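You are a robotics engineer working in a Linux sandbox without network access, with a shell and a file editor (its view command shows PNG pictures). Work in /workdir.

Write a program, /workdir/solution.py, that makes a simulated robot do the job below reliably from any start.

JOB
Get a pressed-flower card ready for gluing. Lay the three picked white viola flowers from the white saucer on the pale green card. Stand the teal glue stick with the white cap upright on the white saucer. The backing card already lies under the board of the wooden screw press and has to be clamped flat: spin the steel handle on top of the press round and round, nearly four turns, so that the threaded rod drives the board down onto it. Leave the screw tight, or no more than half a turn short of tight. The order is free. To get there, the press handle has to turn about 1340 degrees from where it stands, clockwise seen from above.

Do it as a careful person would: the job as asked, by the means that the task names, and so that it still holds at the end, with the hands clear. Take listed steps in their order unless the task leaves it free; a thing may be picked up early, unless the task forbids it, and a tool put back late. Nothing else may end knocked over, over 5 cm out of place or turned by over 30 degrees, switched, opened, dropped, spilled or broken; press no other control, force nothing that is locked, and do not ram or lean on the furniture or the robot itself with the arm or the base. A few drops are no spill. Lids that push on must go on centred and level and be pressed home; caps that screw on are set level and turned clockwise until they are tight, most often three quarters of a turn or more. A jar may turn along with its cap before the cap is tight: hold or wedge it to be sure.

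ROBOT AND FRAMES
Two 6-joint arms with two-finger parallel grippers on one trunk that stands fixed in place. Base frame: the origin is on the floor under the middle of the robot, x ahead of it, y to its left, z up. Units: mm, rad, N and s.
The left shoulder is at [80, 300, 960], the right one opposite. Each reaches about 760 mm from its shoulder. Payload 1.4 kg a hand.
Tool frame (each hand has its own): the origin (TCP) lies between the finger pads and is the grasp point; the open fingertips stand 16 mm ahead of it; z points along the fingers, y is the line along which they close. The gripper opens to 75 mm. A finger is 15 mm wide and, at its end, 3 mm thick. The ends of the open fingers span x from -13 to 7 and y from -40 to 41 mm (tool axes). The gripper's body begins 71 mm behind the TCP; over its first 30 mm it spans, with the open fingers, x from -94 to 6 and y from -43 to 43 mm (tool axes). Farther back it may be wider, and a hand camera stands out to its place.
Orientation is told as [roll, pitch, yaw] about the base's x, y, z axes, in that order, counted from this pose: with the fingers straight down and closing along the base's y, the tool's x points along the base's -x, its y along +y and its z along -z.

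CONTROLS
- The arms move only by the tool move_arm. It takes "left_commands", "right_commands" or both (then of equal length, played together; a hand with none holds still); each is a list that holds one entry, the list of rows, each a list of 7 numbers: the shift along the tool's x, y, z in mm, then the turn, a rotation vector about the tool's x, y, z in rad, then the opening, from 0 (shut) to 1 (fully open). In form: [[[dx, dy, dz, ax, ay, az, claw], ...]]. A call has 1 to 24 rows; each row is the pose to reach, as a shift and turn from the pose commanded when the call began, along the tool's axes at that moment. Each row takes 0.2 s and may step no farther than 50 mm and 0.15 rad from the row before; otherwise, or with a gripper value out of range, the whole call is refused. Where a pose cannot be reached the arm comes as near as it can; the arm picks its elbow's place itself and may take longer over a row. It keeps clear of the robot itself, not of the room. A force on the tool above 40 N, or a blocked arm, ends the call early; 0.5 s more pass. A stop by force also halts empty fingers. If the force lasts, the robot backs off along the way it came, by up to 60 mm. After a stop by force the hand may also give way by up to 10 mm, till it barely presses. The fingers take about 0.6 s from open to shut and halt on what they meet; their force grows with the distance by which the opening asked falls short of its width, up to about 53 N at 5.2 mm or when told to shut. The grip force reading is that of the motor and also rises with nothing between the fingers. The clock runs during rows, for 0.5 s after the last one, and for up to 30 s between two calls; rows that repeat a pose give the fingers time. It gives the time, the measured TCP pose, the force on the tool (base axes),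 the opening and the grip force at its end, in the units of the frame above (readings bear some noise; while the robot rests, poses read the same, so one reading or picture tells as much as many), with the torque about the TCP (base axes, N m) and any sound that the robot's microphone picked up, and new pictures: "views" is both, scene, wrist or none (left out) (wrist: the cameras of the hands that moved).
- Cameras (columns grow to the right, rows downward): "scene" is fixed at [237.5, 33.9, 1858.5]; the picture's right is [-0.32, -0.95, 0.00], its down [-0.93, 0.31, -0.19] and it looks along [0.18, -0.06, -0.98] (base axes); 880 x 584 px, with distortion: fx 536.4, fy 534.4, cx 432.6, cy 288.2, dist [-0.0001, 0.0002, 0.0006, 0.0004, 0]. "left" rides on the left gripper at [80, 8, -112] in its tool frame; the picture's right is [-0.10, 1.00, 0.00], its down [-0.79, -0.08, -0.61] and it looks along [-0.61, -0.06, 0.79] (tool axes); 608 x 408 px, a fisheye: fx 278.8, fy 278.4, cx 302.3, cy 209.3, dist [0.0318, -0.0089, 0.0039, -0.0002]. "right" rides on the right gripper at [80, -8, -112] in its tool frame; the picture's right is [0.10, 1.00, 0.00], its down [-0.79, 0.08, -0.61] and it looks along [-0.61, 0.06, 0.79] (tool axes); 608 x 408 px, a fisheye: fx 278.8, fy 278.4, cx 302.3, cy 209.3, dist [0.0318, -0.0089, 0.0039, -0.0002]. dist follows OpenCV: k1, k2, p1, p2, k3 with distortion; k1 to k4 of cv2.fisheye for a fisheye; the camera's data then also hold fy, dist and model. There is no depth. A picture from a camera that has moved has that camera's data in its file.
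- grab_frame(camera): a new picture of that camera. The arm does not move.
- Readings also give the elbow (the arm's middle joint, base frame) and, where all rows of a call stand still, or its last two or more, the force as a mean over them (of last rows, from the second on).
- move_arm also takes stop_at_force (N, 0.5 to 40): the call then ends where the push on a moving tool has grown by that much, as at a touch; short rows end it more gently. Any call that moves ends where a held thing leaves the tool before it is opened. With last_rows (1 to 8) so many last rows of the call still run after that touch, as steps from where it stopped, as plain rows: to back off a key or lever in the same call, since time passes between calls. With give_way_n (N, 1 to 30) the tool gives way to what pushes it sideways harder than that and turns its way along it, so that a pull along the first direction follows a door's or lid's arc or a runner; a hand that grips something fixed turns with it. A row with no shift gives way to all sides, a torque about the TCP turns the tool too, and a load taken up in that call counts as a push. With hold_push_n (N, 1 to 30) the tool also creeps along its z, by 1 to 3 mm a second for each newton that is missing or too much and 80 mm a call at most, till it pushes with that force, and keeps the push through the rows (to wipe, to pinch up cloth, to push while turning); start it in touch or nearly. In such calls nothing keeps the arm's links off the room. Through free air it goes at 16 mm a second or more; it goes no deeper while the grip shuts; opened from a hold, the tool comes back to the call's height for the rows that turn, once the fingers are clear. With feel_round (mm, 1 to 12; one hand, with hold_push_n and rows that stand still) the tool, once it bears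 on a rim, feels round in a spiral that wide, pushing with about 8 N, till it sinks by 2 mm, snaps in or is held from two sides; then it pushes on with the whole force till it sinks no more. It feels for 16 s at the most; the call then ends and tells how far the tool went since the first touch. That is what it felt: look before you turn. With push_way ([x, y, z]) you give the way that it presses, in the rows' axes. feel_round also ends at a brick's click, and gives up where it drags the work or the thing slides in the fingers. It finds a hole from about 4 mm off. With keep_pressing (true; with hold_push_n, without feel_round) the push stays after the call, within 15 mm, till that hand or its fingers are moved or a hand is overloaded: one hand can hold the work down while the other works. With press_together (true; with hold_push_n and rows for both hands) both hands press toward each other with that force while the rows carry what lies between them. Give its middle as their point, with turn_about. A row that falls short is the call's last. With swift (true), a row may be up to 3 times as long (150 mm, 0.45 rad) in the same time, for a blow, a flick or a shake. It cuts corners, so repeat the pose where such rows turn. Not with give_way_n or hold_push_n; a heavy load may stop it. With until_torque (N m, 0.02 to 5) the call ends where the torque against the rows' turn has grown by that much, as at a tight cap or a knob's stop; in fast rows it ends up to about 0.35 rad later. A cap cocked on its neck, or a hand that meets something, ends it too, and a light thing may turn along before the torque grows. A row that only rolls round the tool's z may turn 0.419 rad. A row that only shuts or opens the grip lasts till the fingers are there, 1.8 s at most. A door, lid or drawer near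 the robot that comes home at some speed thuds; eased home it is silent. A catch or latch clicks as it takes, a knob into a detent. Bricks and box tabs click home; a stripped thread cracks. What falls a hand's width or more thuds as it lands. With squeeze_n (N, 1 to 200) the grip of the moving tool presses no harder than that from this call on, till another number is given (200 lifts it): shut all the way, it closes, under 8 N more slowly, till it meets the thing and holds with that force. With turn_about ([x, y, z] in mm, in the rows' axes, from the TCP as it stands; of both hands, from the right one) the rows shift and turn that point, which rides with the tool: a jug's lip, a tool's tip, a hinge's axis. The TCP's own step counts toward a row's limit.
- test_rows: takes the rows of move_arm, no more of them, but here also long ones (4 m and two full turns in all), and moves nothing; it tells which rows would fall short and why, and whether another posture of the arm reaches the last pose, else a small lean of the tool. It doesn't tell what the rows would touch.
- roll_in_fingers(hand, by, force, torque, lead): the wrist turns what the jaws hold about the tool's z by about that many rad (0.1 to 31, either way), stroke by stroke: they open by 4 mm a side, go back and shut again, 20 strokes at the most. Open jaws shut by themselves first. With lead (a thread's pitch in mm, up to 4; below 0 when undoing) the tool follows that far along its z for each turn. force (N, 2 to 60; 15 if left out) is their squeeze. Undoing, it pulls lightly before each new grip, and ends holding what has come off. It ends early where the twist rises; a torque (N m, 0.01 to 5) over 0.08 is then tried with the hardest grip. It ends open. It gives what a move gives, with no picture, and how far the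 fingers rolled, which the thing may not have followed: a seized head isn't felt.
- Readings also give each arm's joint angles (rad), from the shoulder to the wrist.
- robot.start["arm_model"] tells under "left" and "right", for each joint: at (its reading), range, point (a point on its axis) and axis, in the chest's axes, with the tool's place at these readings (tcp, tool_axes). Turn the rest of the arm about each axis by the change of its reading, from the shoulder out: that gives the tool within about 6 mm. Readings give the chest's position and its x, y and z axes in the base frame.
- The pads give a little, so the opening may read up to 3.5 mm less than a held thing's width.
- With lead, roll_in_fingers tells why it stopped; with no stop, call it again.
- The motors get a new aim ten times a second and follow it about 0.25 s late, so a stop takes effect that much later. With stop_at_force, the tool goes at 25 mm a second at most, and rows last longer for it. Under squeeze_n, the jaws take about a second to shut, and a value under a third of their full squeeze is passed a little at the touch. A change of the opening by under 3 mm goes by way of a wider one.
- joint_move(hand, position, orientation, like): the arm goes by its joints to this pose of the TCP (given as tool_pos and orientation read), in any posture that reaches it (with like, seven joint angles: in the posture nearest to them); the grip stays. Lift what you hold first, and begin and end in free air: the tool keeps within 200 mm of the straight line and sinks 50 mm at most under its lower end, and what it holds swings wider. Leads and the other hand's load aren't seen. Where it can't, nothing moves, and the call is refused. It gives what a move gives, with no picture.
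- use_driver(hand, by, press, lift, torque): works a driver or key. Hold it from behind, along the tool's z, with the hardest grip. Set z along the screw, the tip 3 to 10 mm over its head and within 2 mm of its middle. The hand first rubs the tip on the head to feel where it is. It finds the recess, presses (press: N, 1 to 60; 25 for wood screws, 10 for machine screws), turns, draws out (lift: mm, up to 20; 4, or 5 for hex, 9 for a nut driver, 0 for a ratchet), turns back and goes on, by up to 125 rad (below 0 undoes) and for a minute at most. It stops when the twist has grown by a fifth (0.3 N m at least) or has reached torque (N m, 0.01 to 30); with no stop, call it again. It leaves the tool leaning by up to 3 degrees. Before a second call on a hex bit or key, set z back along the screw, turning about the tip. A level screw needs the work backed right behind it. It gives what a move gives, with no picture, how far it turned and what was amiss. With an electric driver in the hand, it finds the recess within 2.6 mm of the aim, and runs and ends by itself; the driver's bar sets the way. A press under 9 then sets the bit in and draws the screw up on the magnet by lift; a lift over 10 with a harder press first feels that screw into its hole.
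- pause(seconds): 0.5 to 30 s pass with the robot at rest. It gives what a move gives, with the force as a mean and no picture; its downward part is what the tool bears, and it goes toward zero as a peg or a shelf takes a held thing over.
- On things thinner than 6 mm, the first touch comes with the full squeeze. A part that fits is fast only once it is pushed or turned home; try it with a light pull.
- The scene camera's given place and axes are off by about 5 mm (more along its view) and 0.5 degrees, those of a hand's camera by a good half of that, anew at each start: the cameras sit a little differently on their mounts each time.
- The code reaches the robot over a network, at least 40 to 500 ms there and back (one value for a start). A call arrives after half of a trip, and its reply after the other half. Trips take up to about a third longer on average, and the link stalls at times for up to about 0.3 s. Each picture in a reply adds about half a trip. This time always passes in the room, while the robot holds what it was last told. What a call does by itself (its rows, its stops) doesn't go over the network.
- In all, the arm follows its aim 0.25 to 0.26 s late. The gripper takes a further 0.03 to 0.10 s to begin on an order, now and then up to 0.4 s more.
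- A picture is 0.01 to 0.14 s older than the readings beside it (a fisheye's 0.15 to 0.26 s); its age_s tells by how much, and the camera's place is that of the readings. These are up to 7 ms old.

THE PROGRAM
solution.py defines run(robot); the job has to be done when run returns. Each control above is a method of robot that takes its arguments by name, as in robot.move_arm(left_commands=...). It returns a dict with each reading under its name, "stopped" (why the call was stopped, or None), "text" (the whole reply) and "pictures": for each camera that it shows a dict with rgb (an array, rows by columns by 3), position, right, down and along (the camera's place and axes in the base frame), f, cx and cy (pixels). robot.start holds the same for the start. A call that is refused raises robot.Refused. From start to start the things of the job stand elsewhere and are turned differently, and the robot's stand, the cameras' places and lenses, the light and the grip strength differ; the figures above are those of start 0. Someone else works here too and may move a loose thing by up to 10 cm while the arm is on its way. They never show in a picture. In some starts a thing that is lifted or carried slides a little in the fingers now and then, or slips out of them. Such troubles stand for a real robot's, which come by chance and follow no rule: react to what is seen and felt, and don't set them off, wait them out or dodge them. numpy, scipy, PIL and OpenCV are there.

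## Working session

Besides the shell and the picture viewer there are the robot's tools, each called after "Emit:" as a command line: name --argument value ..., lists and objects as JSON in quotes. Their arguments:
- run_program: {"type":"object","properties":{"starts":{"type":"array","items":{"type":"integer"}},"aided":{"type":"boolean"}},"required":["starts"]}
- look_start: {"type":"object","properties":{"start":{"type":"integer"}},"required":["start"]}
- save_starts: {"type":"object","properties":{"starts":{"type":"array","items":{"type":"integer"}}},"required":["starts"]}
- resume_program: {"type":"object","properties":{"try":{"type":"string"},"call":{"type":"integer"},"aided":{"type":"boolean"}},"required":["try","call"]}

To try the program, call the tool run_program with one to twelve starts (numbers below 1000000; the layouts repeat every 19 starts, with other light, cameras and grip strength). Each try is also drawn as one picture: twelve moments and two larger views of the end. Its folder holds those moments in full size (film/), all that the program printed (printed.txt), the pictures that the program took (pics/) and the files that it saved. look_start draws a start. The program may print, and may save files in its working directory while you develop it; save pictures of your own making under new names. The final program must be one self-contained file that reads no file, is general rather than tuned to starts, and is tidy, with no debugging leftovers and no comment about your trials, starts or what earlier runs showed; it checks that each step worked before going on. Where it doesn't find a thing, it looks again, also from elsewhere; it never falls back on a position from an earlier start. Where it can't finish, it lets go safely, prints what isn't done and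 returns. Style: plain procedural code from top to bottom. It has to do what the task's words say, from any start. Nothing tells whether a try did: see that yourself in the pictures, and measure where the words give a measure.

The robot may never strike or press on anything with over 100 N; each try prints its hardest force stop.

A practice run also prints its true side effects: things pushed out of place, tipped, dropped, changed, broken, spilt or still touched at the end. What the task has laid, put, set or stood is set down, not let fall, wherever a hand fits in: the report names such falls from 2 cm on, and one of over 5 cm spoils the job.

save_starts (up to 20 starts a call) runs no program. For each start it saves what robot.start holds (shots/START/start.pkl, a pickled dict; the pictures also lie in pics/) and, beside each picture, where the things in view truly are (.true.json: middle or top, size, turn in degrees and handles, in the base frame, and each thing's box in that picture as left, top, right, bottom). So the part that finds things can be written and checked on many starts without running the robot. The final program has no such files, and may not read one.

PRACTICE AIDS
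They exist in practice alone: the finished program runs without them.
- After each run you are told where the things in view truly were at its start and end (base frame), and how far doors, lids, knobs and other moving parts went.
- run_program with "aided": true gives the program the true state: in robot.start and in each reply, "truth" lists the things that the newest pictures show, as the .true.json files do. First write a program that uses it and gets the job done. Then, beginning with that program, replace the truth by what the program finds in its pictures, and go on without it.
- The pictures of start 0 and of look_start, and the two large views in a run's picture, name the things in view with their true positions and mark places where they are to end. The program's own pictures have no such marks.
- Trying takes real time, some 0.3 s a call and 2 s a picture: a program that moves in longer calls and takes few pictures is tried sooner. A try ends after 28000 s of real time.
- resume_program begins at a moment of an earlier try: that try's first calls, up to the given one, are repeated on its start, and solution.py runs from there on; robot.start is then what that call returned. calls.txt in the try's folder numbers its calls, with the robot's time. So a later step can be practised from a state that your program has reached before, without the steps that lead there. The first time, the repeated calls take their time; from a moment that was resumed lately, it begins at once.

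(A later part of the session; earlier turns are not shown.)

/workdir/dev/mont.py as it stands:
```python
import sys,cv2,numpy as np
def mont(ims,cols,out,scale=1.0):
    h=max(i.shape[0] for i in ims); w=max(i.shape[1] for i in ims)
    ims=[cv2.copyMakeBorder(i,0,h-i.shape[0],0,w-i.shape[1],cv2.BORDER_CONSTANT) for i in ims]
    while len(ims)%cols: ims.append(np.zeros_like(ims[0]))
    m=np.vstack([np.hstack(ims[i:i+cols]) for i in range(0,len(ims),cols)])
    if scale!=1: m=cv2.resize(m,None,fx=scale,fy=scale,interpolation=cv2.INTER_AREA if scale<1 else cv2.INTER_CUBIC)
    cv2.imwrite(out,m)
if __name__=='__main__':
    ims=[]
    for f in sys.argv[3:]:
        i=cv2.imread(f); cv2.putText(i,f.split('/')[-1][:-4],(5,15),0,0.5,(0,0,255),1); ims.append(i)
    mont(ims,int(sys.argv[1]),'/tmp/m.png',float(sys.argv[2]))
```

Emit:
run_program --starts '[1,2,3,4]' --aided true

```text
start 1: the program ran to its end; ended at 201 s after 161 calls; force stops 0; side effects: none; picture: runs/009_start1/film.png
truly, at the start (base frame, mm): picked viola flower middle [407.0, 202.0, 769.0], turned 135.0 degrees; green mount board top [512.0, -14.0, 761.0], turned -132.0 degrees; picked viola flower middle [414.0, 159.0, 769.0], turned 135.0 degrees; picked viola flower middle [449.0, 194.0, 769.0], turned 135.0 degrees; glue stick middle [382.0, 42.0, 802.0], turned 135.0 degrees; saucer middle [424.0, 184.0, 770.0], turned 135.0 degrees; press handle middle [683.0, -103.0, 981.0], turned to 1080.0 degrees (shut 0.0, open 2520.0); charcoal pencil middle [414.0, 440.0, 847.0], turned 57.0 degrees; pencil with a brown lead middle [440.0, 425.0, 834.0], turned -121.0 degrees; eight-b graphite pencil middle [422.0, 434.0, 842.0], turned -95.0 degrees; pencil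 with a grey lead middle [453.0, 424.0, 833.0], turned -87.0 degrees; four-b graphite pencil middle [408.0, 453.0, 844.0], turned -159.0 degrees; pencil with a slate grey lead middle [416.0, 453.0, 844.0], turned -122.0 degrees; ebony graphite pencil middle [405.0, 461.0, 850.0], turned -171.0 degrees; pencil with a yellow lead middle [432.0, 447.0, 821.0], turned -99.0 degrees; two-b graphite pencil middle [405.0, 469.0, 847.0], turned 1.0 degrees
truly, at the end (base frame, mm): picked viola flower middle [502.0, -2.0, 764.0], turned 138.0 degrees; green mount board top [514.0, -9.0, 761.0], turned -132.0 degrees; picked viola flower middle [553.0, 4.0, 764.0], turned -138.0 degrees; picked viola flower middle [499.0, -50.0, 764.0], turned 92.0 degrees; glue stick middle [432.0, 182.0, 808.0], turned 157.0 degrees; saucer middle [425.0, 183.0, 770.0], turned 134.0 degrees; press handle middle [683.0, -103.0, 981.0], turned to 1080.0 degrees (shut 0.0, open 2520.0); glue stick cap middle [432.0, 182.0, 847.0], turned 157.0 degrees; charcoal pencil middle [414.0, 440.0, 847.0], turned 57.0 degrees; eight-b graphite pencil middle [422.0, 434.0, 842.0], turned -95.0 degrees; pencil with a brown lead middle [440.0, 425.0, 834.0], turned -121.0 degrees; pencil with a grey lead middle [453.0, 424.0, 833.0], turned -87.0 degrees; four-b graphite pencil middle [408.0, 453.0, 844.0], turned -159.0 degrees; pencil with a slate grey lead middle [416.0, 453.0, 844.0], turned -122.0 degrees; pencil with a green lead middle [487.0, 440.0, 838.0], turned 18.0 degrees; pencil with a yellow lead middle [432.0, 447.0, 821.0], turned -99.0 degrees
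truly, parts that move: press handle turns from 0 (shut) to 2520 (open) degrees: 1080 at the start, 1080 to 1080 on the way, 1080 at the end; press platen slides from 0 (shut) to 70 (open) mm: 30 at the start, 30 to 30 on the way, 30 at the end
The press handle has been turned by 0 degrees.
Not done: the press is not screwed down.

start 2: the program ran to its end; ended at 166 s after 156 calls; force stops 0; side effects: none; picture: runs/009_start2/film.png
truly, at the start (base frame, mm): picked viola flower middle [371.0, 237.0, 769.0], turned 135.0 degrees; green mount board top [511.0, 122.0, 761.0], turned -141.0 degrees; picked viola flower middle [378.0, 194.0, 769.0], turned 135.0 degrees; picked viola flower middle [414.0, 230.0, 769.0], turned 135.0 degrees; glue stick middle [346.0, 78.0, 802.0], turned 135.0 degrees; saucer middle [389.0, 219.0, 770.0], turned 135.0 degrees; press handle middle [648.0, -68.0, 981.0], turned to 1080.0 degrees (shut 0.0, open 2520.0); pencil with a brown lead middle [404.0, 461.0, 834.0], turned -121.0 degrees; pencil with a grey lead middle [418.0, 460.0, 833.0], turned -87.0 degrees; eight-b graphite pencil middle [387.0, 469.0, 842.0], turned -95.0 degrees; charcoal pencil middle [379.0, 476.0, 847.0], turned 57.0 degrees; pencil with a green lead middle [452.0, 475.0, 838.0], turned 18.0 degrees; four-b graphite pencil middle [372.0, 488.0, 844.0], turned -159.0 degrees; pencil with a slate grey lead middle [380.0, 489.0, 844.0], turned -122.0 degrees; pencil with a yellow lead middle [397.0, 483.0, 821.0], turned -99.0 degrees; ebony graphite pencil middle [370.0, 496.0, 850.0], turned -171.0 degrees
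truly, at the end (base frame, mm): picked viola flower middle [501.0, 133.0, 764.0], turned 131.0 degrees; green mount board top [513.0, 123.0, 761.0], turned -141.0 degrees; picked viola flower middle [550.0, 132.0, 764.0], turned -148.0 degrees; picked viola flower middle [492.0, 88.0, 764.0], turned 81.0 degrees; glue stick middle [400.0, 218.0, 808.0], turned 158.0 degrees; saucer middle [389.0, 219.0, 770.0], turned 136.0 degrees; press handle middle [648.0, -68.0, 981.0], turned to 1080.0 degrees (shut 0.0, open 2520.0); glue stick cap middle [400.0, 218.0, 847.0], turned 158.0 degrees; charcoal pencil middle [379.0, 476.0, 847.0], turned 57.0 degrees; pencil with a brown lead middle [404.0, 461.0, 834.0], turned -121.0 degrees; eight-b graphite pencil middle [387.0, 469.0, 842.0], turned -95.0 degrees; pencil with a grey lead middle [418.0, 460.0, 833.0], turned -87.0 degrees; pencil with a green lead middle [452.0, 475.0, 838.0], turned 18.0 degrees; four-b graphite pencil middle [372.0, 488.0, 844.0], turned -159.0 degrees; pencil with a slate grey lead middle [380.0, 489.0, 844.0], turned -122.0 degrees; ebony graphite pencil middle [370.0, 496.0, 850.0], turned -171.0 degrees
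truly, parts that move: press handle turns from 0 (shut) to 2520 (open) degrees: 1080 at the start, 1080 to 1080 on the way, 1080 at the end; press platen slides from 0 (shut) to 70 (open) mm: 30 at the start, 30 to 30 on the way, 30 at the end
The press handle has been turned by 0 degrees.
Not done: the press is not screwed down.

start 3: the program ran to its end; ended at 212 s after 179 calls; force stops 0; side effects: none; picture: runs/009_start3/film.png
truly, at the start (base frame, mm): picked viola flower middle [336.0, 202.0, 769.0], turned 135.0 degrees; green mount board top [464.0, 45.0, 761.0], turned 122.0 degrees; picked viola flower middle [343.0, 159.0, 769.0], turned 135.0 degrees; picked viola flower middle [378.0, 194.0, 769.0], turned 135.0 degrees; glue stick middle [311.0, 42.0, 802.0], turned 135.0 degrees; saucer middle [354.0, 184.0, 770.0], turned 135.0 degrees; press handle middle [613.0, -103.0, 981.0], turned to 1080.0 degrees (shut 0.0, open 2520.0); pencil with a grey lead middle [383.0, 424.0, 833.0], turned -87.0 degrees; pencil with a brown lead middle [369.0, 425.0, 834.0], turned -121.0 degrees; eight-b graphite pencil middle [351.0, 434.0, 842.0], turned -95.0 degrees; pencil with a green lead middle [416.0, 440.0, 838.0], turned 18.0 degrees; charcoal pencil middle [344.0, 440.0, 847.0], turned 57.0 degrees; pencil with a violet lead middle [425.0, 456.0, 842.0], turned -23.0 degrees; pencil with a slate grey lead middle [345.0, 453.0, 844.0], turned -122.0 degrees; pencil with a yellow lead middle [361.0, 447.0, 821.0], turned -99.0 degrees; four-b graphite pencil middle [337.0, 453.0, 844.0], turned -159.0 degrees
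truly, at the end (base frame, mm): picked viola flower middle [444.0, 35.0, 764.0], turned 88.0 degrees; green mount board top [461.0, 45.0, 761.0], turned 122.0 degrees; picked viola flower middle [502.0, 19.0, 764.0], turned -171.0 degrees; picked viola flower middle [450.0, 87.0, 764.0], turned 74.0 degrees; glue stick middle [359.0, 183.0, 808.0], turned 161.0 degrees; saucer middle [353.0, 184.0, 770.0], turned 136.0 degrees; press handle middle [613.0, -103.0, 981.0], turned to 1080.0 degrees (shut 0.0, open 2520.0); glue stick cap middle [359.0, 183.0, 847.0], turned 161.0 degrees; charcoal pencil middle [344.0, 440.0, 847.0], turned 57.0 degrees; pencil with a grey lead middle [383.0, 424.0, 833.0], turned -87.0 degrees; pencil with a brown lead middle [369.0, 425.0, 834.0], turned -121.0 degrees; eight-b graphite pencil middle [351.0, 434.0, 842.0], turned -95.0 degrees; pencil with a green lead middle [416.0, 440.0, 838.0], turned 18.0 degrees; pencil with a violet lead middle [425.0, 456.0, 842.0], turned -23.0 degrees; four-b graphite pencil middle [337.0, 453.0, 844.0], turned -159.0 degrees; pencil with a sky blue lead middle [428.0, 464.0, 843.0], turned -4.0 degrees
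truly, parts that move: press handle turns from 0 (shut) to 2520 (open) degrees: 1080 at the start, 1080 to 1080 on the way, 1080 at the end; press platen slides from 0 (shut) to 70 (open) mm: 30 at the start, 30 to 30 on the way, 30 at the end
The press handle has been turned by 0 degrees.
Not done: the press is not screwed down.

start 4: the program ran to its end; ended at 199 s after 158 calls; force stops 0; side effects: none; picture: runs/009_start4/film.png
truly, at the start (base frame, mm): picked viola flower middle [336.0, 202.0, 769.0], turned 135.0 degrees; green mount board top [518.0, 88.0, 761.0], turned -157.0 degrees; picked viola flower middle [343.0, 159.0, 769.0], turned 135.0 degrees; picked viola flower middle [378.0, 194.0, 769.0], turned 135.0 degrees; glue stick middle [311.0, 42.0, 802.0], turned 135.0 degrees; saucer middle [354.0, 184.0, 770.0], turned 135.0 degrees; press handle middle [613.0, -103.0, 981.0], turned to 1080.0 degrees (shut 0.0, open 2520.0); pencil with a grey lead middle [383.0, 424.0, 833.0], turned -87.0 degrees; pencil with a brown lead middle [369.0, 425.0, 834.0], turned -121.0 degrees; eight-b graphite pencil middle [351.0, 434.0, 842.0], turned -95.0 degrees; pencil with a green lead middle [416.0, 440.0, 838.0], turned 18.0 degrees; charcoal pencil middle [344.0, 440.0, 847.0], turned 57.0 degrees; pencil with a violet lead middle [425.0, 456.0, 842.0], turned -23.0 degrees; pencil with a slate grey lead middle [345.0, 453.0, 844.0], turned -122.0 degrees; four-b graphite pencil middle [337.0, 453.0, 844.0], turned -159.0 degrees; pencil with a yellow lead middle [361.0, 447.0, 821.0], turned -99.0 degrees
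truly, at the end (base frame, mm): picked viola flower middle [511.0, 100.0, 764.0], turned -152.0 degrees; green mount board top [517.0, 88.0, 761.0], turned -157.0 degrees; picked viola flower middle [563.0, 86.0, 764.0], turned -131.0 degrees; picked viola flower middle [487.0, 57.0, 764.0], turned 112.0 degrees; glue stick middle [358.0, 183.0, 808.0], turned 157.0 degrees; saucer middle [353.0, 183.0, 770.0], turned 135.0 degrees; press handle middle [613.0, -103.0, 981.0], turned to 1080.0 degrees (shut 0.0, open 2520.0); glue stick cap middle [358.0, 183.0, 847.0], turned 157.0 degrees; charcoal pencil middle [344.0, 440.0, 847.0], turned 57.0 degrees; pencil with a grey lead middle [383.0, 424.0, 833.0], turned -87.0 degrees; pencil with a brown lead middle [369.0, 425.0, 834.0], turned -121.0 degrees; eight-b graphite pencil middle [351.0, 434.0, 842.0], turned -95.0 degrees; pencil with a green lead middle [416.0, 440.0, 838.0], turned 18.0 degrees; pencil with a violet lead middle [425.0, 456.0, 842.0], turned -23.0 degrees; pencil with a sky blue lead middle [428.0, 464.0, 843.0], turned -4.0 degrees; pencil with a yellow lead middle [361.0, 447.0, 821.0], turned -99.0 degrees
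truly, parts that move: press handle turns from 0 (shut) to 2520 (open) degrees: 1080 at the start, 1080 to 1080 on the way, 1080 at the end; press platen slides from 0 (shut) to 70 (open) mm: 30 at the start, 30 to 30 on the way, 30 at the end
The press handle has been turned by 0 degrees.
Not done: the press is not screwed down.
```

```bash
cd /workdir/runs; for s in 1 2 3 4; do echo == $s; grep 'sink\|take_\|TEXT\|STOPPED\|JOINT\|plan_stick\|carry' 009_start$s/trace.txt | cut -c1-170; done
```

```text
== 1
   0.8 JOINT left [397.4 302.5 885.3] [397.5, 302.8, 885.3]
   3.9 JOINT right [ 396.3 -300.4  884.3] [396.3, -300.6, 884.3]
  32.3 sink True tips [451.9 193.5 767.8] w 46.6 goal [450.3 194.2 769.6]
  35.0 take_flower True tips [452.4 193.3 766.9] w 28.6
  41.1 carry True tips [500.3 -54.1 826.2] w 28.6
  51.4 sink True tips [504.4 -56.4 764.8] w 28.6 goal [502.4 -55.4 762.7]
  80.0 sink True tips [418.7 158.4 767.7] w 46.6 goal [417.6 158.3 769.1]
  82.5 take_flower True tips [418.  157.7 767.7] w 28.6
  87.4 carry True tips [550.2  -1.  804.5] w 28.6
  96.5 sink True tips [548.5  -0.3 764.7] w 28.6 goal [548.5   0.7 763.3]
 124.4 sink True tips [412.1 201.  766.6] w 46.6 goal [411.8 201.3 770.2]
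 127.2 take_flower True tips [414.5 200.6 766.7] w 28.6
 132.5 carry True tips [502.1  -4.3 802.7] w 28.6
 140.5 sink True tips [500.8  -5.7 764. ] w 28.6 goal [500.7  -5.6 762.7]
 153.2 plan_stick ['h-39 l0.15', 0.15] tips [355.8  65.7 885.5] w 74.5
 165.6 sink True tips [381.4  43.7 797.4] w 61.9 goal [381.3  43.6 796.6]
 169.5 take_stick True tips [380.2  44.6 794.2] w 22.8
 174.0 carry True tips [424.7 181.5 830.6] w 22.8
 185.6 sink True tips [428.5 183.6 799.4] w 22.8 goal [427.9 183.4 802.1]
== 2
   0.8 JOINT left [397.  300.4 888.3] [397.0, 300.6, 888.3]
   3.4 JOINT right [ 398.8 -301.4  884.7] [398.8, -301.7, 884.7]
  26.8 sink True tips [417.6 233.8 767.6] w 46.9 goal [417.6 234.1 769. ]
  29.2 take_flower True tips [417.8 234.3 766.3] w 28.5
  33.4 carry True tips [499.1  88.  802.8] w 28.5
  40.2 sink True tips [496.9  86.8 762.4] w 28.5 goal [497.6  86.6 762. ]
  64.8 sink True tips [381.  196.5 766.4] w 46.7 goal [381.1 196.9 768.8]
  67.1 take_flower True tips [379.7 196.6 766.3] w 29.9
  71.5 carry True tips [549.5 133.6 803. ] w 29.9
  78.3 sink True tips [547.9 130.1 762.3] w 29.9 goal [549. 130. 762.]
 101.1 sink True tips [376.5 240.  765.4] w 46.7 goal [376.  240.  768.9]
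 103.5 take_flower True tips [377.4 240.6 765.4] w 28.5
 107.7 carry True tips [501.3 134.7 802.6] w 28.8
 113.6 sink True tips [500.1 133.1 762.1] w 28.8 goal [499.6 133.1 761.2]
 125.5 plan_stick ['h-37 l0.15', 0.15] tips [329.8  98.3 884.4] w 74.8
 135.8 sink True tips [347.3  89.1 794.5] w 61.6 goal [346.3  88.1 796.6]
 139.5 take_stick True tips [345.5  89.9 791.7] w 23.0
 143.4 carry True tips [390.8 221.1 831.6] w 23.0
 153.1 sink True tips [393.3 221.8 797. ] w 23.0 goal [392.5 221.7 802.1]
== 3
   0.8 JOINT left [398.  299.8 885.5] [398.0, 299.6, 885.5]
   3.7 JOINT right [ 397.7 -300.2  884.3] [397.7, -300.4, 884.3]
  29.8 sink True tips [383.3 191.1 766.9] w 47.0 goal [382.8 192.5 768.9]
  32.7 take_flower True tips [384.1 191.6 765.6] w 28.8
  36.8 carry True tips [454.4  80.5 800.6] w 28.8
  43.5 sink True tips [453.8  75.9 762.9] w 28.8 goal [453.5  76.3 762. ]
  70.4 sink True tips [344.3 161.2 766.9] w 46.8 goal [343.1 161.6 770. ]
  73.4 take_flower True tips [347.6 159.9 767. ] w 29.8
  78.1 carry True tips [495.6  21.3 803.6] w 29.8
  87.4 sink True tips [498.7  13.6 766.6] w 29.8 goal [494.6  16.8 763.3]
 113.3 sink True tips [336.9 200.6 763.8] w 46.8 goal [336.6 200.  768.9]
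 115.8 take_flower True tips [337.6 199.9 764. ] w 29.5
 120.6 carry True tips [449.8  30.9 801.6] w 29.5
 127.5 sink True tips [441.6  29.1 762.7] w 29.5 goal [442.6  28.7 761.2]
 140.7 plan_stick ['h-47 l0.15', 0.15] tips [303.2  59.  883.4] w 74.5
 144.0 take_stick False tips [306.8  34.4 878.6] w 61.5
 149.5 plan_stick ['h-47 l0.15', 0.15] tips [289.6  51.4 880.8] w 74.5
 153.0 take_stick False tips [304.6  34.8 879.2] w 61.5
 158.5 plan_stick ['h-47 l0.15', 0.15] tips [289.5  51.6 882.3] w 74.5
 161.8 take_stick False tips [305.2  35.9 879.3] w 61.8
 167.1 plan_stick ['h-47 l0.15', 0.15] tips [288.7  53.3 881.5] w 74.8
 178.7 sink True tips [303.6  37.2 794.7] w 61.8 goal [303.8  37.1 796.6]
 182.6 take_stick True tips [303.1  37.5 793.6] w 23.0
 186.9 carry True tips [353.9 182.1 831. ] w 23.0
 197.0 sink True tips [354.1 180.4 799.2] w 23.0 goal [353.9 180.4 802.1]
== 4
   0.8 JOINT left [393.1 299.7 891. ] [393.1, 299.5, 891.0]
   4.0 JOINT right [ 397.3 -302.3  884.5] [397.3, -302.5, 884.5]
  31.9 sink True tips [382.1 202.3 767.1] w 47.2 goal [381.  202.8 768.7]
  34.9 take_flower True tips [383.1 203.2 766.1] w 28.7
  39.7 carry True tips [496.7  63.9 803.3] w 28.7
  47.8 sink True tips [496.   64.2 763.1] w 28.7 goal [496.   63.8 762. ]
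  76.8 sink True tips [347.  166.1 766.8] w 46.5 goal [346.6 166.  768.9]
  80.2 take_flower True tips [346.8 166.1 766.9] w 28.7
  85.3 carry True tips [562.4  93.3 803.7] w 28.7
  93.6 sink True tips [560.5  92.4 762.1] w 28.7 goal [561.   92.5 762.7]
 121.9 sink True tips [341.  208.  765.1] w 46.5 goal [340.4 208.4 769.1]
 125.1 take_flower True tips [342.  208.1 765.3] w 29.4
 130.1 carry True tips [511.3 106.5 800. ] w 29.4
 138.2 sink True tips [514.9 105.7 762.4] w 29.4 goal [514.  105.8 761.2]
 151.4 plan_stick ['h-43 l0.15', 0.15] tips [294.   71.4 885.4] w 74.5
 163.9 sink True tips [317.8  58.6 795.6] w 61.6 goal [317.8  58.2 796.6]
 167.8 take_stick True tips [316.5  59.3 792.7] w 23.1
 172.1 carry True tips [356.6 190.3 832. ] w 23.1
 183.7 sink True tips [356.  190.5 797.7] w 23.1 goal [356.  190.5 802.1]
```

```bash
cd /workdir/runs && awk '/plan_stick/{f=1} f' 009_start2/trace.txt | grep -v 'viola\|press\|mount\|find_flowers' | cut -c1-170 | head -70
```

```text
 125.5 plan_stick ['h-37 l0.15', 0.15] tips [329.8  98.3 884.4] w 74.8
 127.5     send l cmd [328.3  99.4 902.4] off [-0.7 -0.2 -0.6] tips [329.5  97.9 884.4] F [-1.0, 0.5, -0.1] w 61.6
 128.4     send l cmd [348.4  85.7 894.1] off [-1.3 -0.1  2.3] tips [348.3  84.8 878.9] F [-5.7, 4.4, -0.3] w 61.6
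 128.4 PIC left
 128.4       true glue stick [346.0, 78.0, 802.0] 135.0 0 
 128.4       true saucer [389.0, 219.0, 770.0] 136.0 0 
 128.4       true glue stick cap [346.0, 78.0, 841.0] 135.0 0 
 128.4 find_stick {'foot': [345.3, 88.9, 760.5], 'axis': [0.0, 0.0, 1.0], 'match': 0.72} 
 130.5     send l cmd [345.1  89.  830.1] off [ 0.9 -2.3  4.8] tips [347.3  85.8 817.4] F [0.8, 0.3, 1.6] w 61.6
 131.2     send l cmd [344.6  90.4 826.1] off [ 0.3 -3.1  4.2] tips [346.2  86.4 812.8] F [0.2, -1.2, 2.1] w 61.6
 132.0     send l cmd [344.6  91.4 822.1] off [ 0.2 -2.6  4.5] tips [346.1  87.9 809.1] F [0.1, -0.7, 1.8] w 61.6
 132.7     send l cmd [344.7  91.5 818.1] off [ 0.7 -2.9  4.7] tips [346.7  87.7 805.3] F [0.1, -0.8, 2.3] w 61.6
 133.5     send l cmd [344.5  91.8 815.6] off [ 0.8 -2.   3.5] tips [346.6  88.9 801.6] F [2.7, -3.0, 1.4] w 61.6
 134.2     send l cmd [344.3  91.3 813.1] off [ 1.2 -1.2  4.3] tips [346.8  89.2 799.9] F [0.0, -0.8, 1.3] w 61.6
 135.0     send l cmd [344.3  91.3 810.6] off [ 1.3 -1.6  4.7] tips [346.9  88.8 797.8] F [-0.9, -0.6, 1.8] w 61.6
 135.8     send l cmd [344.3  91.3 808.1] off [ 1.7 -1.3  3.9] tips [347.3  89.1 794.5] F [1.5, -2.3, 2.2] w 61.6
 135.8 sink True tips [347.3  89.1 794.5] w 61.6 goal [346.3  88.1 796.6]
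 139.5     send l cmd [344.3  91.3 808.1] off [-0.  -0.5  1.1] tips [345.5  89.9 791.7] F [0.3, -0.6, 1.9] w 23.0
 139.5 take_stick True tips [345.5  89.9 791.7] w 23.0
 141.1     send l cmd [344.3  91.3 852.6] off [-2.8  2.  -7.6] tips [342.5  92.6 827.5] F [-0.3, -1.0, -3.2] w 23.0
 143.4     send l cmd [391.1 222.8 852.6] off [-1.5 -1.3 -3.5] tips [390.8 221.1 831.6] F [0.6, -0.9, -1.2] w 23.0
 143.4 carry True tips [390.8 221.1 831.6] w 23.0
 143.4 PIC left
 143.4       true glue stick [397.0, 217.0, 842.0] 158.0 1 
 143.4       true saucer [389.0, 219.0, 770.0] 136.0 0 
 143.4       true glue stick cap [398.0, 217.0, 881.0] 158.0 1 
 143.4 find_saucer {'pose': [391.4, 222.0], 'error': [-1.51, -0.014, -0.06], 'share': 0.93, 'extent': 0.85} 
 143.4 find_stick None 
 144.7     send l cmd [391.2 222.  835.6] off [ 0.4 -1.3  3.9] tips [393.1 220.2 822. ] F [0.4, 0.3, 1.2] w 23.0
 145.5     send l cmd [390.8 222.9 831.6] off [ 1.  -2.   3.8] tips [393.2 220.4 817.9] F [1.5, -0.3, 1.6] w 23.0
 146.2     send l cmd [390.4 223.6 827.6] off [ 0.7 -2.4  3.6] tips [392.5 220.7 813.7] F [-0.6, -0.3, 1.5] w 23.0
 147.0     send l cmd [390.4 224.2 823.6] off [ 0.9 -2.3  3.6] tips [392.7 221.4 809.7] F [-0.5, -0.4, 1.1] w 23.0
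 147.8     send l cmd [390.3 224.3 821.1] off [ 1.2 -2.6  3.3] tips [392.9 221.2 806.9] F [-0.4, 0.0, 1.1] w 23.0
 148.5     send l cmd [390.3 224.3 818.6] off [ 1.1 -2.1  3.9] tips [392.8 221.7 805. ] F [0.1, -0.8, 1.2] w 23.0
 149.3     send l cmd [390.3 224.3 816.1] off [ 1.6 -2.2  4.3] tips [393.3 221.6 802.9] F [-0.3, -0.5, 0.6] w 23.0
 150.0     send l cmd [390.3 224.3 813.6] off [ 1.2 -2.   3.8] tips [392.9 221.8 799.9] F [0.0, -0.1, 0.8] w 23.0
 150.8     send l cmd [390.3 224.3 811.1] off [ 1.2 -2.2  3.9] tips [392.9 221.6 797.5] F [-0.9, 0.2, 1.1] w 23.0
 151.5     send l cmd [390.3 224.3 808.6] off [ 1.4 -2.4  5.9] tips [393.2 221.4 797. ] F [-0.6, -0.1, 2.3] w 23.0
 152.3     send l cmd [390.3 224.3 806.1] off [ 1.4 -2.1  8.3] tips [393.2 221.7 796.9] F [1.6, -0.1, 4.7] w 23.0
 153.1     send l cmd [390.3 224.3 808.5] off [ 1.5 -2.   6. ] tips [393.3 221.8 797. ] F [1.8, -0.5, 4.3] w 23.0
 153.1 sink True tips [393.3 221.8 797. ] w 23.0 goal [392.5 221.7 802.1]
 153.1 set_stick None tips [393.3 221.8 797. ] w 23.0
 154.4     send l cmd [390.3 224.3 808.5] off [ 1.6 -2.2  5.1] tips [393.4 221.6 796.1] F [0.6, -0.7, 1.8] w 62.1
 155.8     send l cmd [390.3 224.3 833.5] off [-2.8 -0.8 -5.6] tips [388.7 223.1 810.4] F [2.8, -0.4, -3.1] w 62.1
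 157.1     send l cmd [390.3 224.3 914.1] off [-2.1 -0.8 -5.6] tips [389.4 223.1 891. ] F [-1.0, 0.4, -2.3] w 62.1
 158.2     send l cmd [370.4 227.2 902.4] off [ 0.3 -0.7 -0.3] tips [372.7 225.9 884.7] F [2.0, 0.0, -0.7] w 62.1
 159.5     send l cmd [370.4 227.2 902.4] off [-0.4 -0.1 -1.1] tips [372.  226.6 883.9] F [3.3, -0.7, 0.0] w 75.0
 159.5 PIC left
 159.5       true glue stick [400.0, 218.0, 808.0] 158.0 0 
 159.5       true saucer [389.0, 219.0, 770.0] 136.0 0 
 159.5       true glue stick cap [400.0, 218.0, 847.0] 158.0 0 
 159.5 find_saucer {'pose': [391.1, 220.8], 'error': [-1.43, -0.013, -0.059], 'share': 0.96, 'extent': 0.96} 
 159.5 find_stick {'foot': [398.4, 219.9, 766.0], 'axis': [0.0, 0.0, 1.0], 'match': 0.92} 
 161.6     send l cmd [493.6 133.9 902.3] off [0.3 1.4 5.2] tips [496.  134.6 890.2] F [-6.0, 2.9, -1.1] w 75.0
 161.6 PIC left
 161.6       true glue stick [400.0, 218.0, 808.0] 158.0 0 
 161.6       true saucer [389.0, 219.0, 770.0] 136.0 0 
 161.6       true glue stick cap [400.0, 218.0, 847.0] 158.0 0 
 161.6       true beech pounding board [707.0, 255.0, 771.0] 139.0 0 
 161.6 find_card {'pose': [515.483, 123.408, 0.737], 'error': [3.046, -0.006, 0.009], 'share': 1.0, 'extent': 1.0} 
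 161.6 find_stick None 
 163.8     send l cmd [368.3 226.2 902.3] off [-0.2 -1.5 -1.8] tips [370.1 224.2 883.2] F [4.2, -1.6, 0.5] w 75.0
 163.8 PIC left
 163.8       true glue stick [400.0, 218.0, 808.0] 158.0 0 
 163.8       true saucer [389.0, 219.0, 770.0] 136.0 0 
 163.8       true glue stick cap [400.0, 218.0, 847.0] 158.0 0 
 163.8 find_saucer {'pose': [391.3, 222.4], 'error': [-1.363, -0.011, -0.059], 'share': 0.95, 'extent': 0.95} 
 163.8 find_stick {'foot': [398.8, 221.4, 766.0], 'axis': [0.0, 0.0, 1.0], 'match': 0.93} 
 165.1     send l cmd [368.3 226.2 963.4] off [-1.8 -1.1 -5. ] tips [368.5 224.6 941.1] F [0.8, -0.6, -1.9] w 75.0
 166.2     send l cmd [398.  300.4 975.7] off [-2.6  0.   2.4] tips [394.4 300.3 960.7] F [-7.2, -0.2, -2.6] w 75.0
```

```bash
cd /workdir/runs && for s in 2 3 4; do echo == $s; grep -n 'PIC\|find_stick\|plan_stick\|take_stick\|find_saucer' 009_start$s/trace.txt | awk '/PIC/{n++; next} {print n, $0}' | cut -c1-150 | grep -v None; ls 009_start$s/pics | grep png | tr '\n' ' '; done
```

```text
== 2
1 15:   5.3 find_saucer {'pose': [391.9, 215.7], 'error': [-1.762, -0.001, 0.001], 'share': 1.0, 'extent': 0.78} 
2 31:   8.2 find_saucer {'pose': [390.6, 221.3], 'error': [-0.838, -0.014, -0.056], 'share': 1.0, 'extent': 1.0} 
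2 32:   8.2 find_stick {'foot': [346.7, 83.8, 760.5], 'axis': [0.0, 0.0, 1.0], 'match': 0.97} 
4 63:  12.4 find_saucer {'pose': [390.8, 222.3], 'error': [-1.386, -0.012, -0.058], 'share': 1.0, 'extent': 1.0} 
4 64:  12.4 find_stick {'foot': [346.9, 84.8, 760.5], 'axis': [0.0, 0.0, 1.0], 'match': 0.96} 
5 81:  18.0 find_saucer {'pose': [391.0, 221.1], 'error': [1.291, -0.026, -0.05], 'share': 1.0, 'extent': 0.74} 
8 162:  49.3 find_saucer {'pose': [391.6, 221.8], 'error': [-1.511, -0.013, -0.056], 'share': 1.0, 'extent': 1.0} 
8 163:  49.3 find_stick {'foot': [347.4, 85.0, 760.5], 'axis': [0.0, 0.0, 1.0], 'match': 0.96} 
9 179:  56.0 find_saucer {'pose': [389.6, 219.6], 'error': [0.804, -0.007, -0.046], 'share': 1.0, 'extent': 0.79} 
9 180:  56.0 find_stick {'foot': [346.5, 82.8, 760.5], 'axis': [0.0, 0.0, 1.0], 'match': 0.89} 
12 260:  87.1 find_saucer {'pose': [392.2, 221.7], 'error': [-1.45, -0.015, -0.058], 'share': 1.0, 'extent': 1.0} 
12 261:  87.1 find_stick {'foot': [347.1, 84.8, 760.5], 'axis': [0.0, 0.0, 1.0], 'match': 0.95} 
13 276:  92.2 find_saucer {'pose': [391.2, 220.9], 'error': [-0.082, -0.009, -0.052], 'share': 0.99, 'extent': 0.81} 
13 277:  92.2 find_stick {'foot': [346.5, 85.8, 760.5], 'axis': [0.0, 0.0, 1.0], 'match': 0.92} 
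14 311: 107.7 find_stick {'foot': [347.7, 81.1, 760.5], 'axis': [0.0, 0.0, 1.0], 'match': 0.9} 
16 355: 123.6 find_saucer {'pose': [391.3, 222.8], 'error': [-1.533, -0.013, -0.056], 'share': 1.0, 'extent': 1.0} 
16 356: 123.6 find_stick {'foot': [347.1, 85.3, 760.5], 'axis': [0.0, 0.0, 1.0], 'match': 0.96} 
17 371: 125.5 find_stick {'foot': [348.6, 85.6, 760.5], 'axis': [0.0, 0.0, 1.0], 'match': 0.83} 
17 373: 125.5 plan_stick ['h-37 l0.15', 0.15] tips [329.8  98.3 884.4] w 74.8
18 388: 128.4 find_stick {'foot': [345.3, 88.9, 760.5], 'axis': [0.0, 0.0, 1.0], 'match': 0.72} 
18 400: 139.5 take_stick True tips [345.5  89.9 791.7] w 23.0
19 414: 143.4 find_saucer {'pose': [391.4, 222.0], 'error': [-1.51, -0.014, -0.06], 'share': 0.93, 'extent': 0.85} 
20 446: 159.5 find_saucer {'pose': [391.1, 220.8], 'error': [-1.43, -0.013, -0.059], 'share': 0.96, 'extent': 0.96} 
20 447: 159.5 find_stick {'foot': [398.4, 219.9, 766.0], 'axis': [0.0, 0.0, 1.0], 'match': 0.92} 
22 478: 163.8 find_saucer {'pose': [391.3, 222.4], 'error': [-1.363, -0.011, -0.059], 'share': 0.95, 'extent': 0.95} 
22 479: 163.8 find_stick {'foot': [398.8, 221.4, 766.0], 'axis': [0.0, 0.0, 1.0], 'match': 0.93} 
000_left.png 000_right.png 000_scene.png 008_scene.png 011_left.png 013_left.png 016_left.png 020_left.png 037_left.png 054_left.png 056_left.png 060_left.png 078_left.png 095_left.png 097_left.png 101_left.png 118_left.png 134_left.png 136_left.png 138_left.png 142_left.png 156_left.png 176_left.png 178_left.png 180_left.png == 3
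1 15:   5.8 find_saucer {'pose': [350.1, 192.6], 'error': [-1.869, -0.001, -0.0], 'share': 1.0, 'extent': 0.78} 
2 31:   9.2 find_saucer {'pose': [354.5, 180.6], 'error': [-4.55, 0.039, 0.016], 'share': 1.0, 'extent': 0.95} 
2 32:   9.2 find_stick {'foot': [316.8, 40.8, 760.5], 'axis': [0.0, 0.0, 1.0], 'match': 0.95} 
3 50:  11.7 find_stick {'foot': [311.7, 35.2, 760.5], 'axis': [0.0, 0.0, 1.0], 'match': 0.93} 
4 63:  14.1 find_saucer {'pose': [354.8, 181.3], 'error': [-5.193, 0.04, 0.009], 'share': 1.0, 'extent': 0.93} 
4 64:  14.1 find_stick {'foot': [317.2, 42.3, 760.5], 'axis': [0.0, 0.0, 1.0], 'match': 0.97} 
5 81:  20.5 find_saucer {'pose': [356.8, 178.3], 'error': [-3.791, 0.022, 0.029], 'share': 1.0, 'extent': 0.72} 
6 116:  36.8 find_stick {'foot': [310.0, 29.4, 760.5], 'axis': [0.0, 0.0, 1.0], 'match': 0.94} 
8 161:  53.4 find_saucer {'pose': [354.1, 181.5], 'error': [-5.085, 0.044, 0.014], 'share': 1.0, 'extent': 0.96} 
8 162:  53.4 find_stick {'foot': [316.8, 41.8, 760.5], 'axis': [0.0, 0.0, 1.0], 'match': 0.95} 
9 178:  60.2 find_saucer {'pose': [350.4, 184.5], 'error': [-3.857, 0.037, -0.0], 'share': 0.98, 'extent': 0.8} 
9 179:  60.2 find_stick {'foot': [314.2, 45.2, 760.5], 'axis': [0.0, 0.0, 1.0], 'match': 0.85} 
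12 262:  97.8 find_saucer {'pose': [354.3, 181.8], 'error': [-4.787, 0.041, 0.014], 'share': 1.0, 'extent': 0.93} 
12 263:  97.8 find_stick {'foot': [316.5, 42.9, 760.5], 'axis': [0.0, 0.0, 1.0], 'match': 0.96} 
13 278: 103.2 find_saucer {'pose': [352.9, 181.6], 'error': [-3.198, 0.041, 0.015], 'share': 0.99, 'extent': 0.72} 
13 279: 103.2 find_stick {'foot': [315.9, 47.0, 760.5], 'axis': [0.0, 0.0, 1.0], 'match': 0.97} 
14 314: 120.6 find_stick {'foot': [305.8, 30.7, 760.5], 'axis': [0.0, 0.0, 1.0], 'match': 0.86} 
15 345: 136.2 find_stick {'foot': [311.5, 38.3, 760.5], 'axis': [0.0, 0.0, 1.0], 'match': 0.87} 
16 358: 138.6 find_saucer {'pose': [353.4, 182.3], 'error': [-5.021, 0.041, 0.013], 'share': 1.0, 'extent': 0.93} 
16 359: 138.6 find_stick {'foot': [317.3, 41.9, 760.5], 'axis': [0.0, 0.0, 1.0], 'match': 0.95} 
17 374: 140.7 find_stick {'foot': [304.4, 35.1, 760.5], 'axis': [0.0, 0.0, 1.0], 'match': 0.86} 
17 376: 140.7 plan_stick ['h-47 l0.15', 0.15] tips [303.2  59.  883.4] w 74.5
18 393: 144.0 take_stick False tips [306.8  34.4 878.6] w 61.5
19 410: 149.5 find_stick {'foot': [303.8, 36.6, 760.5], 'axis': [0.0, 0.0, 1.0], 'match': 0.85} 
19 412: 149.5 plan_stick ['h-47 l0.15', 0.15] tips [289.6  51.4 880.8] w 74.5
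20 429: 153.0 take_stick False tips [304.6  34.8 879.2] w 61.5
21 446: 158.5 find_stick {'foot': [304.2, 36.6, 760.5], 'axis': [0.0, 0.0, 1.0], 'match': 0.85} 
21 448: 158.5 plan_stick ['h-47 l0.15', 0.15] tips [289.5  51.6 882.3] w 74.5
22 465: 161.8 take_stick False tips [305.2  35.9 879.3] w 61.8
23 482: 167.1 find_stick {'foot': [304.9, 36.4, 760.5], 'axis': [0.0, 0.0, 1.0], 'match': 0.85} 
23 484: 167.1 plan_stick ['h-47 l0.15', 0.15] tips [288.7  53.3 881.5] w 74.8
24 499: 170.4 find_stick {'foot': [303.0, 38.0, 760.5], 'axis': [0.0, 0.0, 1.0], 'match': 0.68} 
24 511: 182.6 take_stick True tips [303.1  37.5 793.6] w 23.0
25 525: 186.9 find_saucer {'pose': [352.8, 180.8], 'error': [-4.337, 0.04, 0.011], 'share': 0.93, 'extent': 0.86} 
26 556: 203.9 find_saucer {'pose': [353.4, 181.6], 'error': [-5.152, 0.041, 0.01], 'share': 0.93, 'extent': 0.91} 
26 557: 203.9 find_stick {'foot': [356.8, 181.3, 766.0], 'axis': [0.0, 0.0, 1.0], 'match': 0.9} 
28 588: 208.7 find_saucer {'pose': [353.5, 182.1], 'error': [-5.266, 0.041, 0.011], 'share': 0.93, 'extent': 0.9} 
28 589: 208.7 find_stick {'foot': [356.3, 181.7, 766.0], 'axis': [0.0, 0.0, 1.0], 'match': 0.89} 
000_left.png 000_right.png 000_scene.png 008_scene.png 011_left.png 014_left.png 016_left.png 020_left.png 037_left.png 053_left.png 055_left.png 059_left.png 077_left.png 096_left.png 099_left.png 103_left.png 120_left.png 136_left.png 138_left.png 140_left.png 144_left.png 149_left.png 153_left.png 158_left.png 162_left.png 167_left.png 171_left.png 184_left.png 203_left.png 205_left.png 207_left.png == 4
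1 15:   6.2 find_saucer {'pose': [359.2, 182.8], 'error': [-1.41, -0.0, 0.0], 'share': 1.0, 'extent': 1.0} 
2 31:   9.7 find_saucer {'pose': [356.2, 189.9], 'error': [0.078, -0.033, -0.072], 'share': 1.0, 'extent': 1.0} 
2 32:   9.7 find_stick {'foot': [308.3, 53.2, 760.5], 'axis': [0.0, 0.0, 1.0], 'match': 0.94} 
4 64:  15.0 find_saucer {'pose': [356.3, 191.5], 'error': [-0.905, -0.028, -0.073], 'share': 1.0, 'extent': 1.0} 
4 65:  15.0 find_stick {'foot': [308.4, 55.7, 760.5], 'axis': [0.0, 0.0, 1.0], 'match': 0.95} 
5 82:  21.8 find_saucer {'pose': [354.0, 190.5], 'error': [1.47, -0.045, -0.075], 'share': 1.0, 'extent': 0.72} 
8 163:  58.5 find_saucer {'pose': [355.6, 191.1], 'error': [-0.564, -0.028, -0.074], 'share': 1.0, 'extent': 1.0} 
8 164:  58.5 find_stick {'foot': [307.1, 56.3, 760.5], 'axis': [0.0, 0.0, 1.0], 'match': 0.95} 
9 181:  66.0 find_saucer {'pose': [355.6, 188.5], 'error': [0.937, -0.006, -0.06], 'share': 1.0, 'extent': 0.78} 
9 182:  66.0 find_stick {'foot': [309.9, 51.9, 760.5], 'axis': [0.0, 0.0, 1.0], 'match': 0.87} 
12 265: 104.7 find_saucer {'pose': [356.2, 189.7], 'error': [-0.522, -0.026, -0.07], 'share': 1.0, 'extent': 1.0} 
12 266: 104.7 find_stick {'foot': [308.4, 55.5, 760.5], 'axis': [0.0, 0.0, 1.0], 'match': 0.95} 
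13 281: 110.3 find_saucer {'pose': [354.7, 188.6], 'error': [-0.136, -0.021, -0.067], 'share': 1.0, 'extent': 0.82} 
13 282: 110.3 find_stick {'foot': [307.5, 58.5, 760.5], 'axis': [0.0, 0.0, 1.0], 'match': 0.97} 
16 364: 149.1 find_saucer {'pose': [355.4, 190.8], 'error': [-0.837, -0.028, -0.073], 'share': 1.0, 'extent': 1.0} 
16 365: 149.1 find_stick {'foot': [308.6, 55.2, 760.5], 'axis': [0.0, 0.0, 1.0], 'match': 0.95} 
17 381: 151.4 find_stick {'foot': [317.3, 56.8, 760.5], 'axis': [0.0, 0.0, 1.0], 'match': 0.85} 
17 383: 151.4 plan_stick ['h-43 l0.15', 0.15] tips [294.   71.4 885.4] w 74.5
18 400: 155.1 find_stick {'foot': [317.0, 59.0, 760.5], 'axis': [0.0, 0.0, 1.0], 'match': 0.71} 
18 412: 167.8 take_stick True tips [316.5  59.3 792.7] w 23.1
19 426: 172.1 find_saucer {'pose': [354.9, 190.9], 'error': [-1.621, -0.026, -0.075], 'share': 0.94, 'extent': 0.87} 
20 458: 190.8 find_saucer {'pose': [354.7, 189.6], 'error': [-0.879, -0.027, -0.073], 'share': 0.93, 'extent': 0.93} 
20 459: 190.8 find_stick {'foot': [356.7, 190.0, 766.0], 'axis': [0.0, 0.0, 1.0], 'match': 0.89} 
22 491: 195.8 find_saucer {'pose': [355.4, 190.5], 'error': [-0.769, -0.028, -0.074], 'share': 0.93, 'extent': 0.93} 
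22 492: 195.8 find_stick {'foot': [357.9, 190.9, 766.0], 'axis': [0.0, 0.0, 1.0], 'match': 0.88} 
000_left.png 000_right.png 000_scene.png 008_scene.png 011_left.png 014_left.png 016_left.png 020_left.png 037_left.png 054_left.png 056_left.png 060_left.png 079_left.png 095_left.png 099_left.png 103_left.png 121_left.png 137_left.png 140_left.png 142_left.png 145_left.png 159_left.png 179_left.png 181_left.png 183_left.png 
```

```bash
cd /workdir/dev && R=../runs && python3 mont.py 3 1.0 $R/009_start3/pics/138_left.png $R/009_start3/pics/140_left.png $R/009_start3/pics/144_left.png $R/009_start4/pics/140_left.png $R/009_start4/pics/142_left.png $R/009_start4/pics/145_left.png $R/009_start4/pics/159_left.png $R/009_start4/pics/179_left.png $R/009_start2/pics/142_left.png
```

```text
(no output)
```

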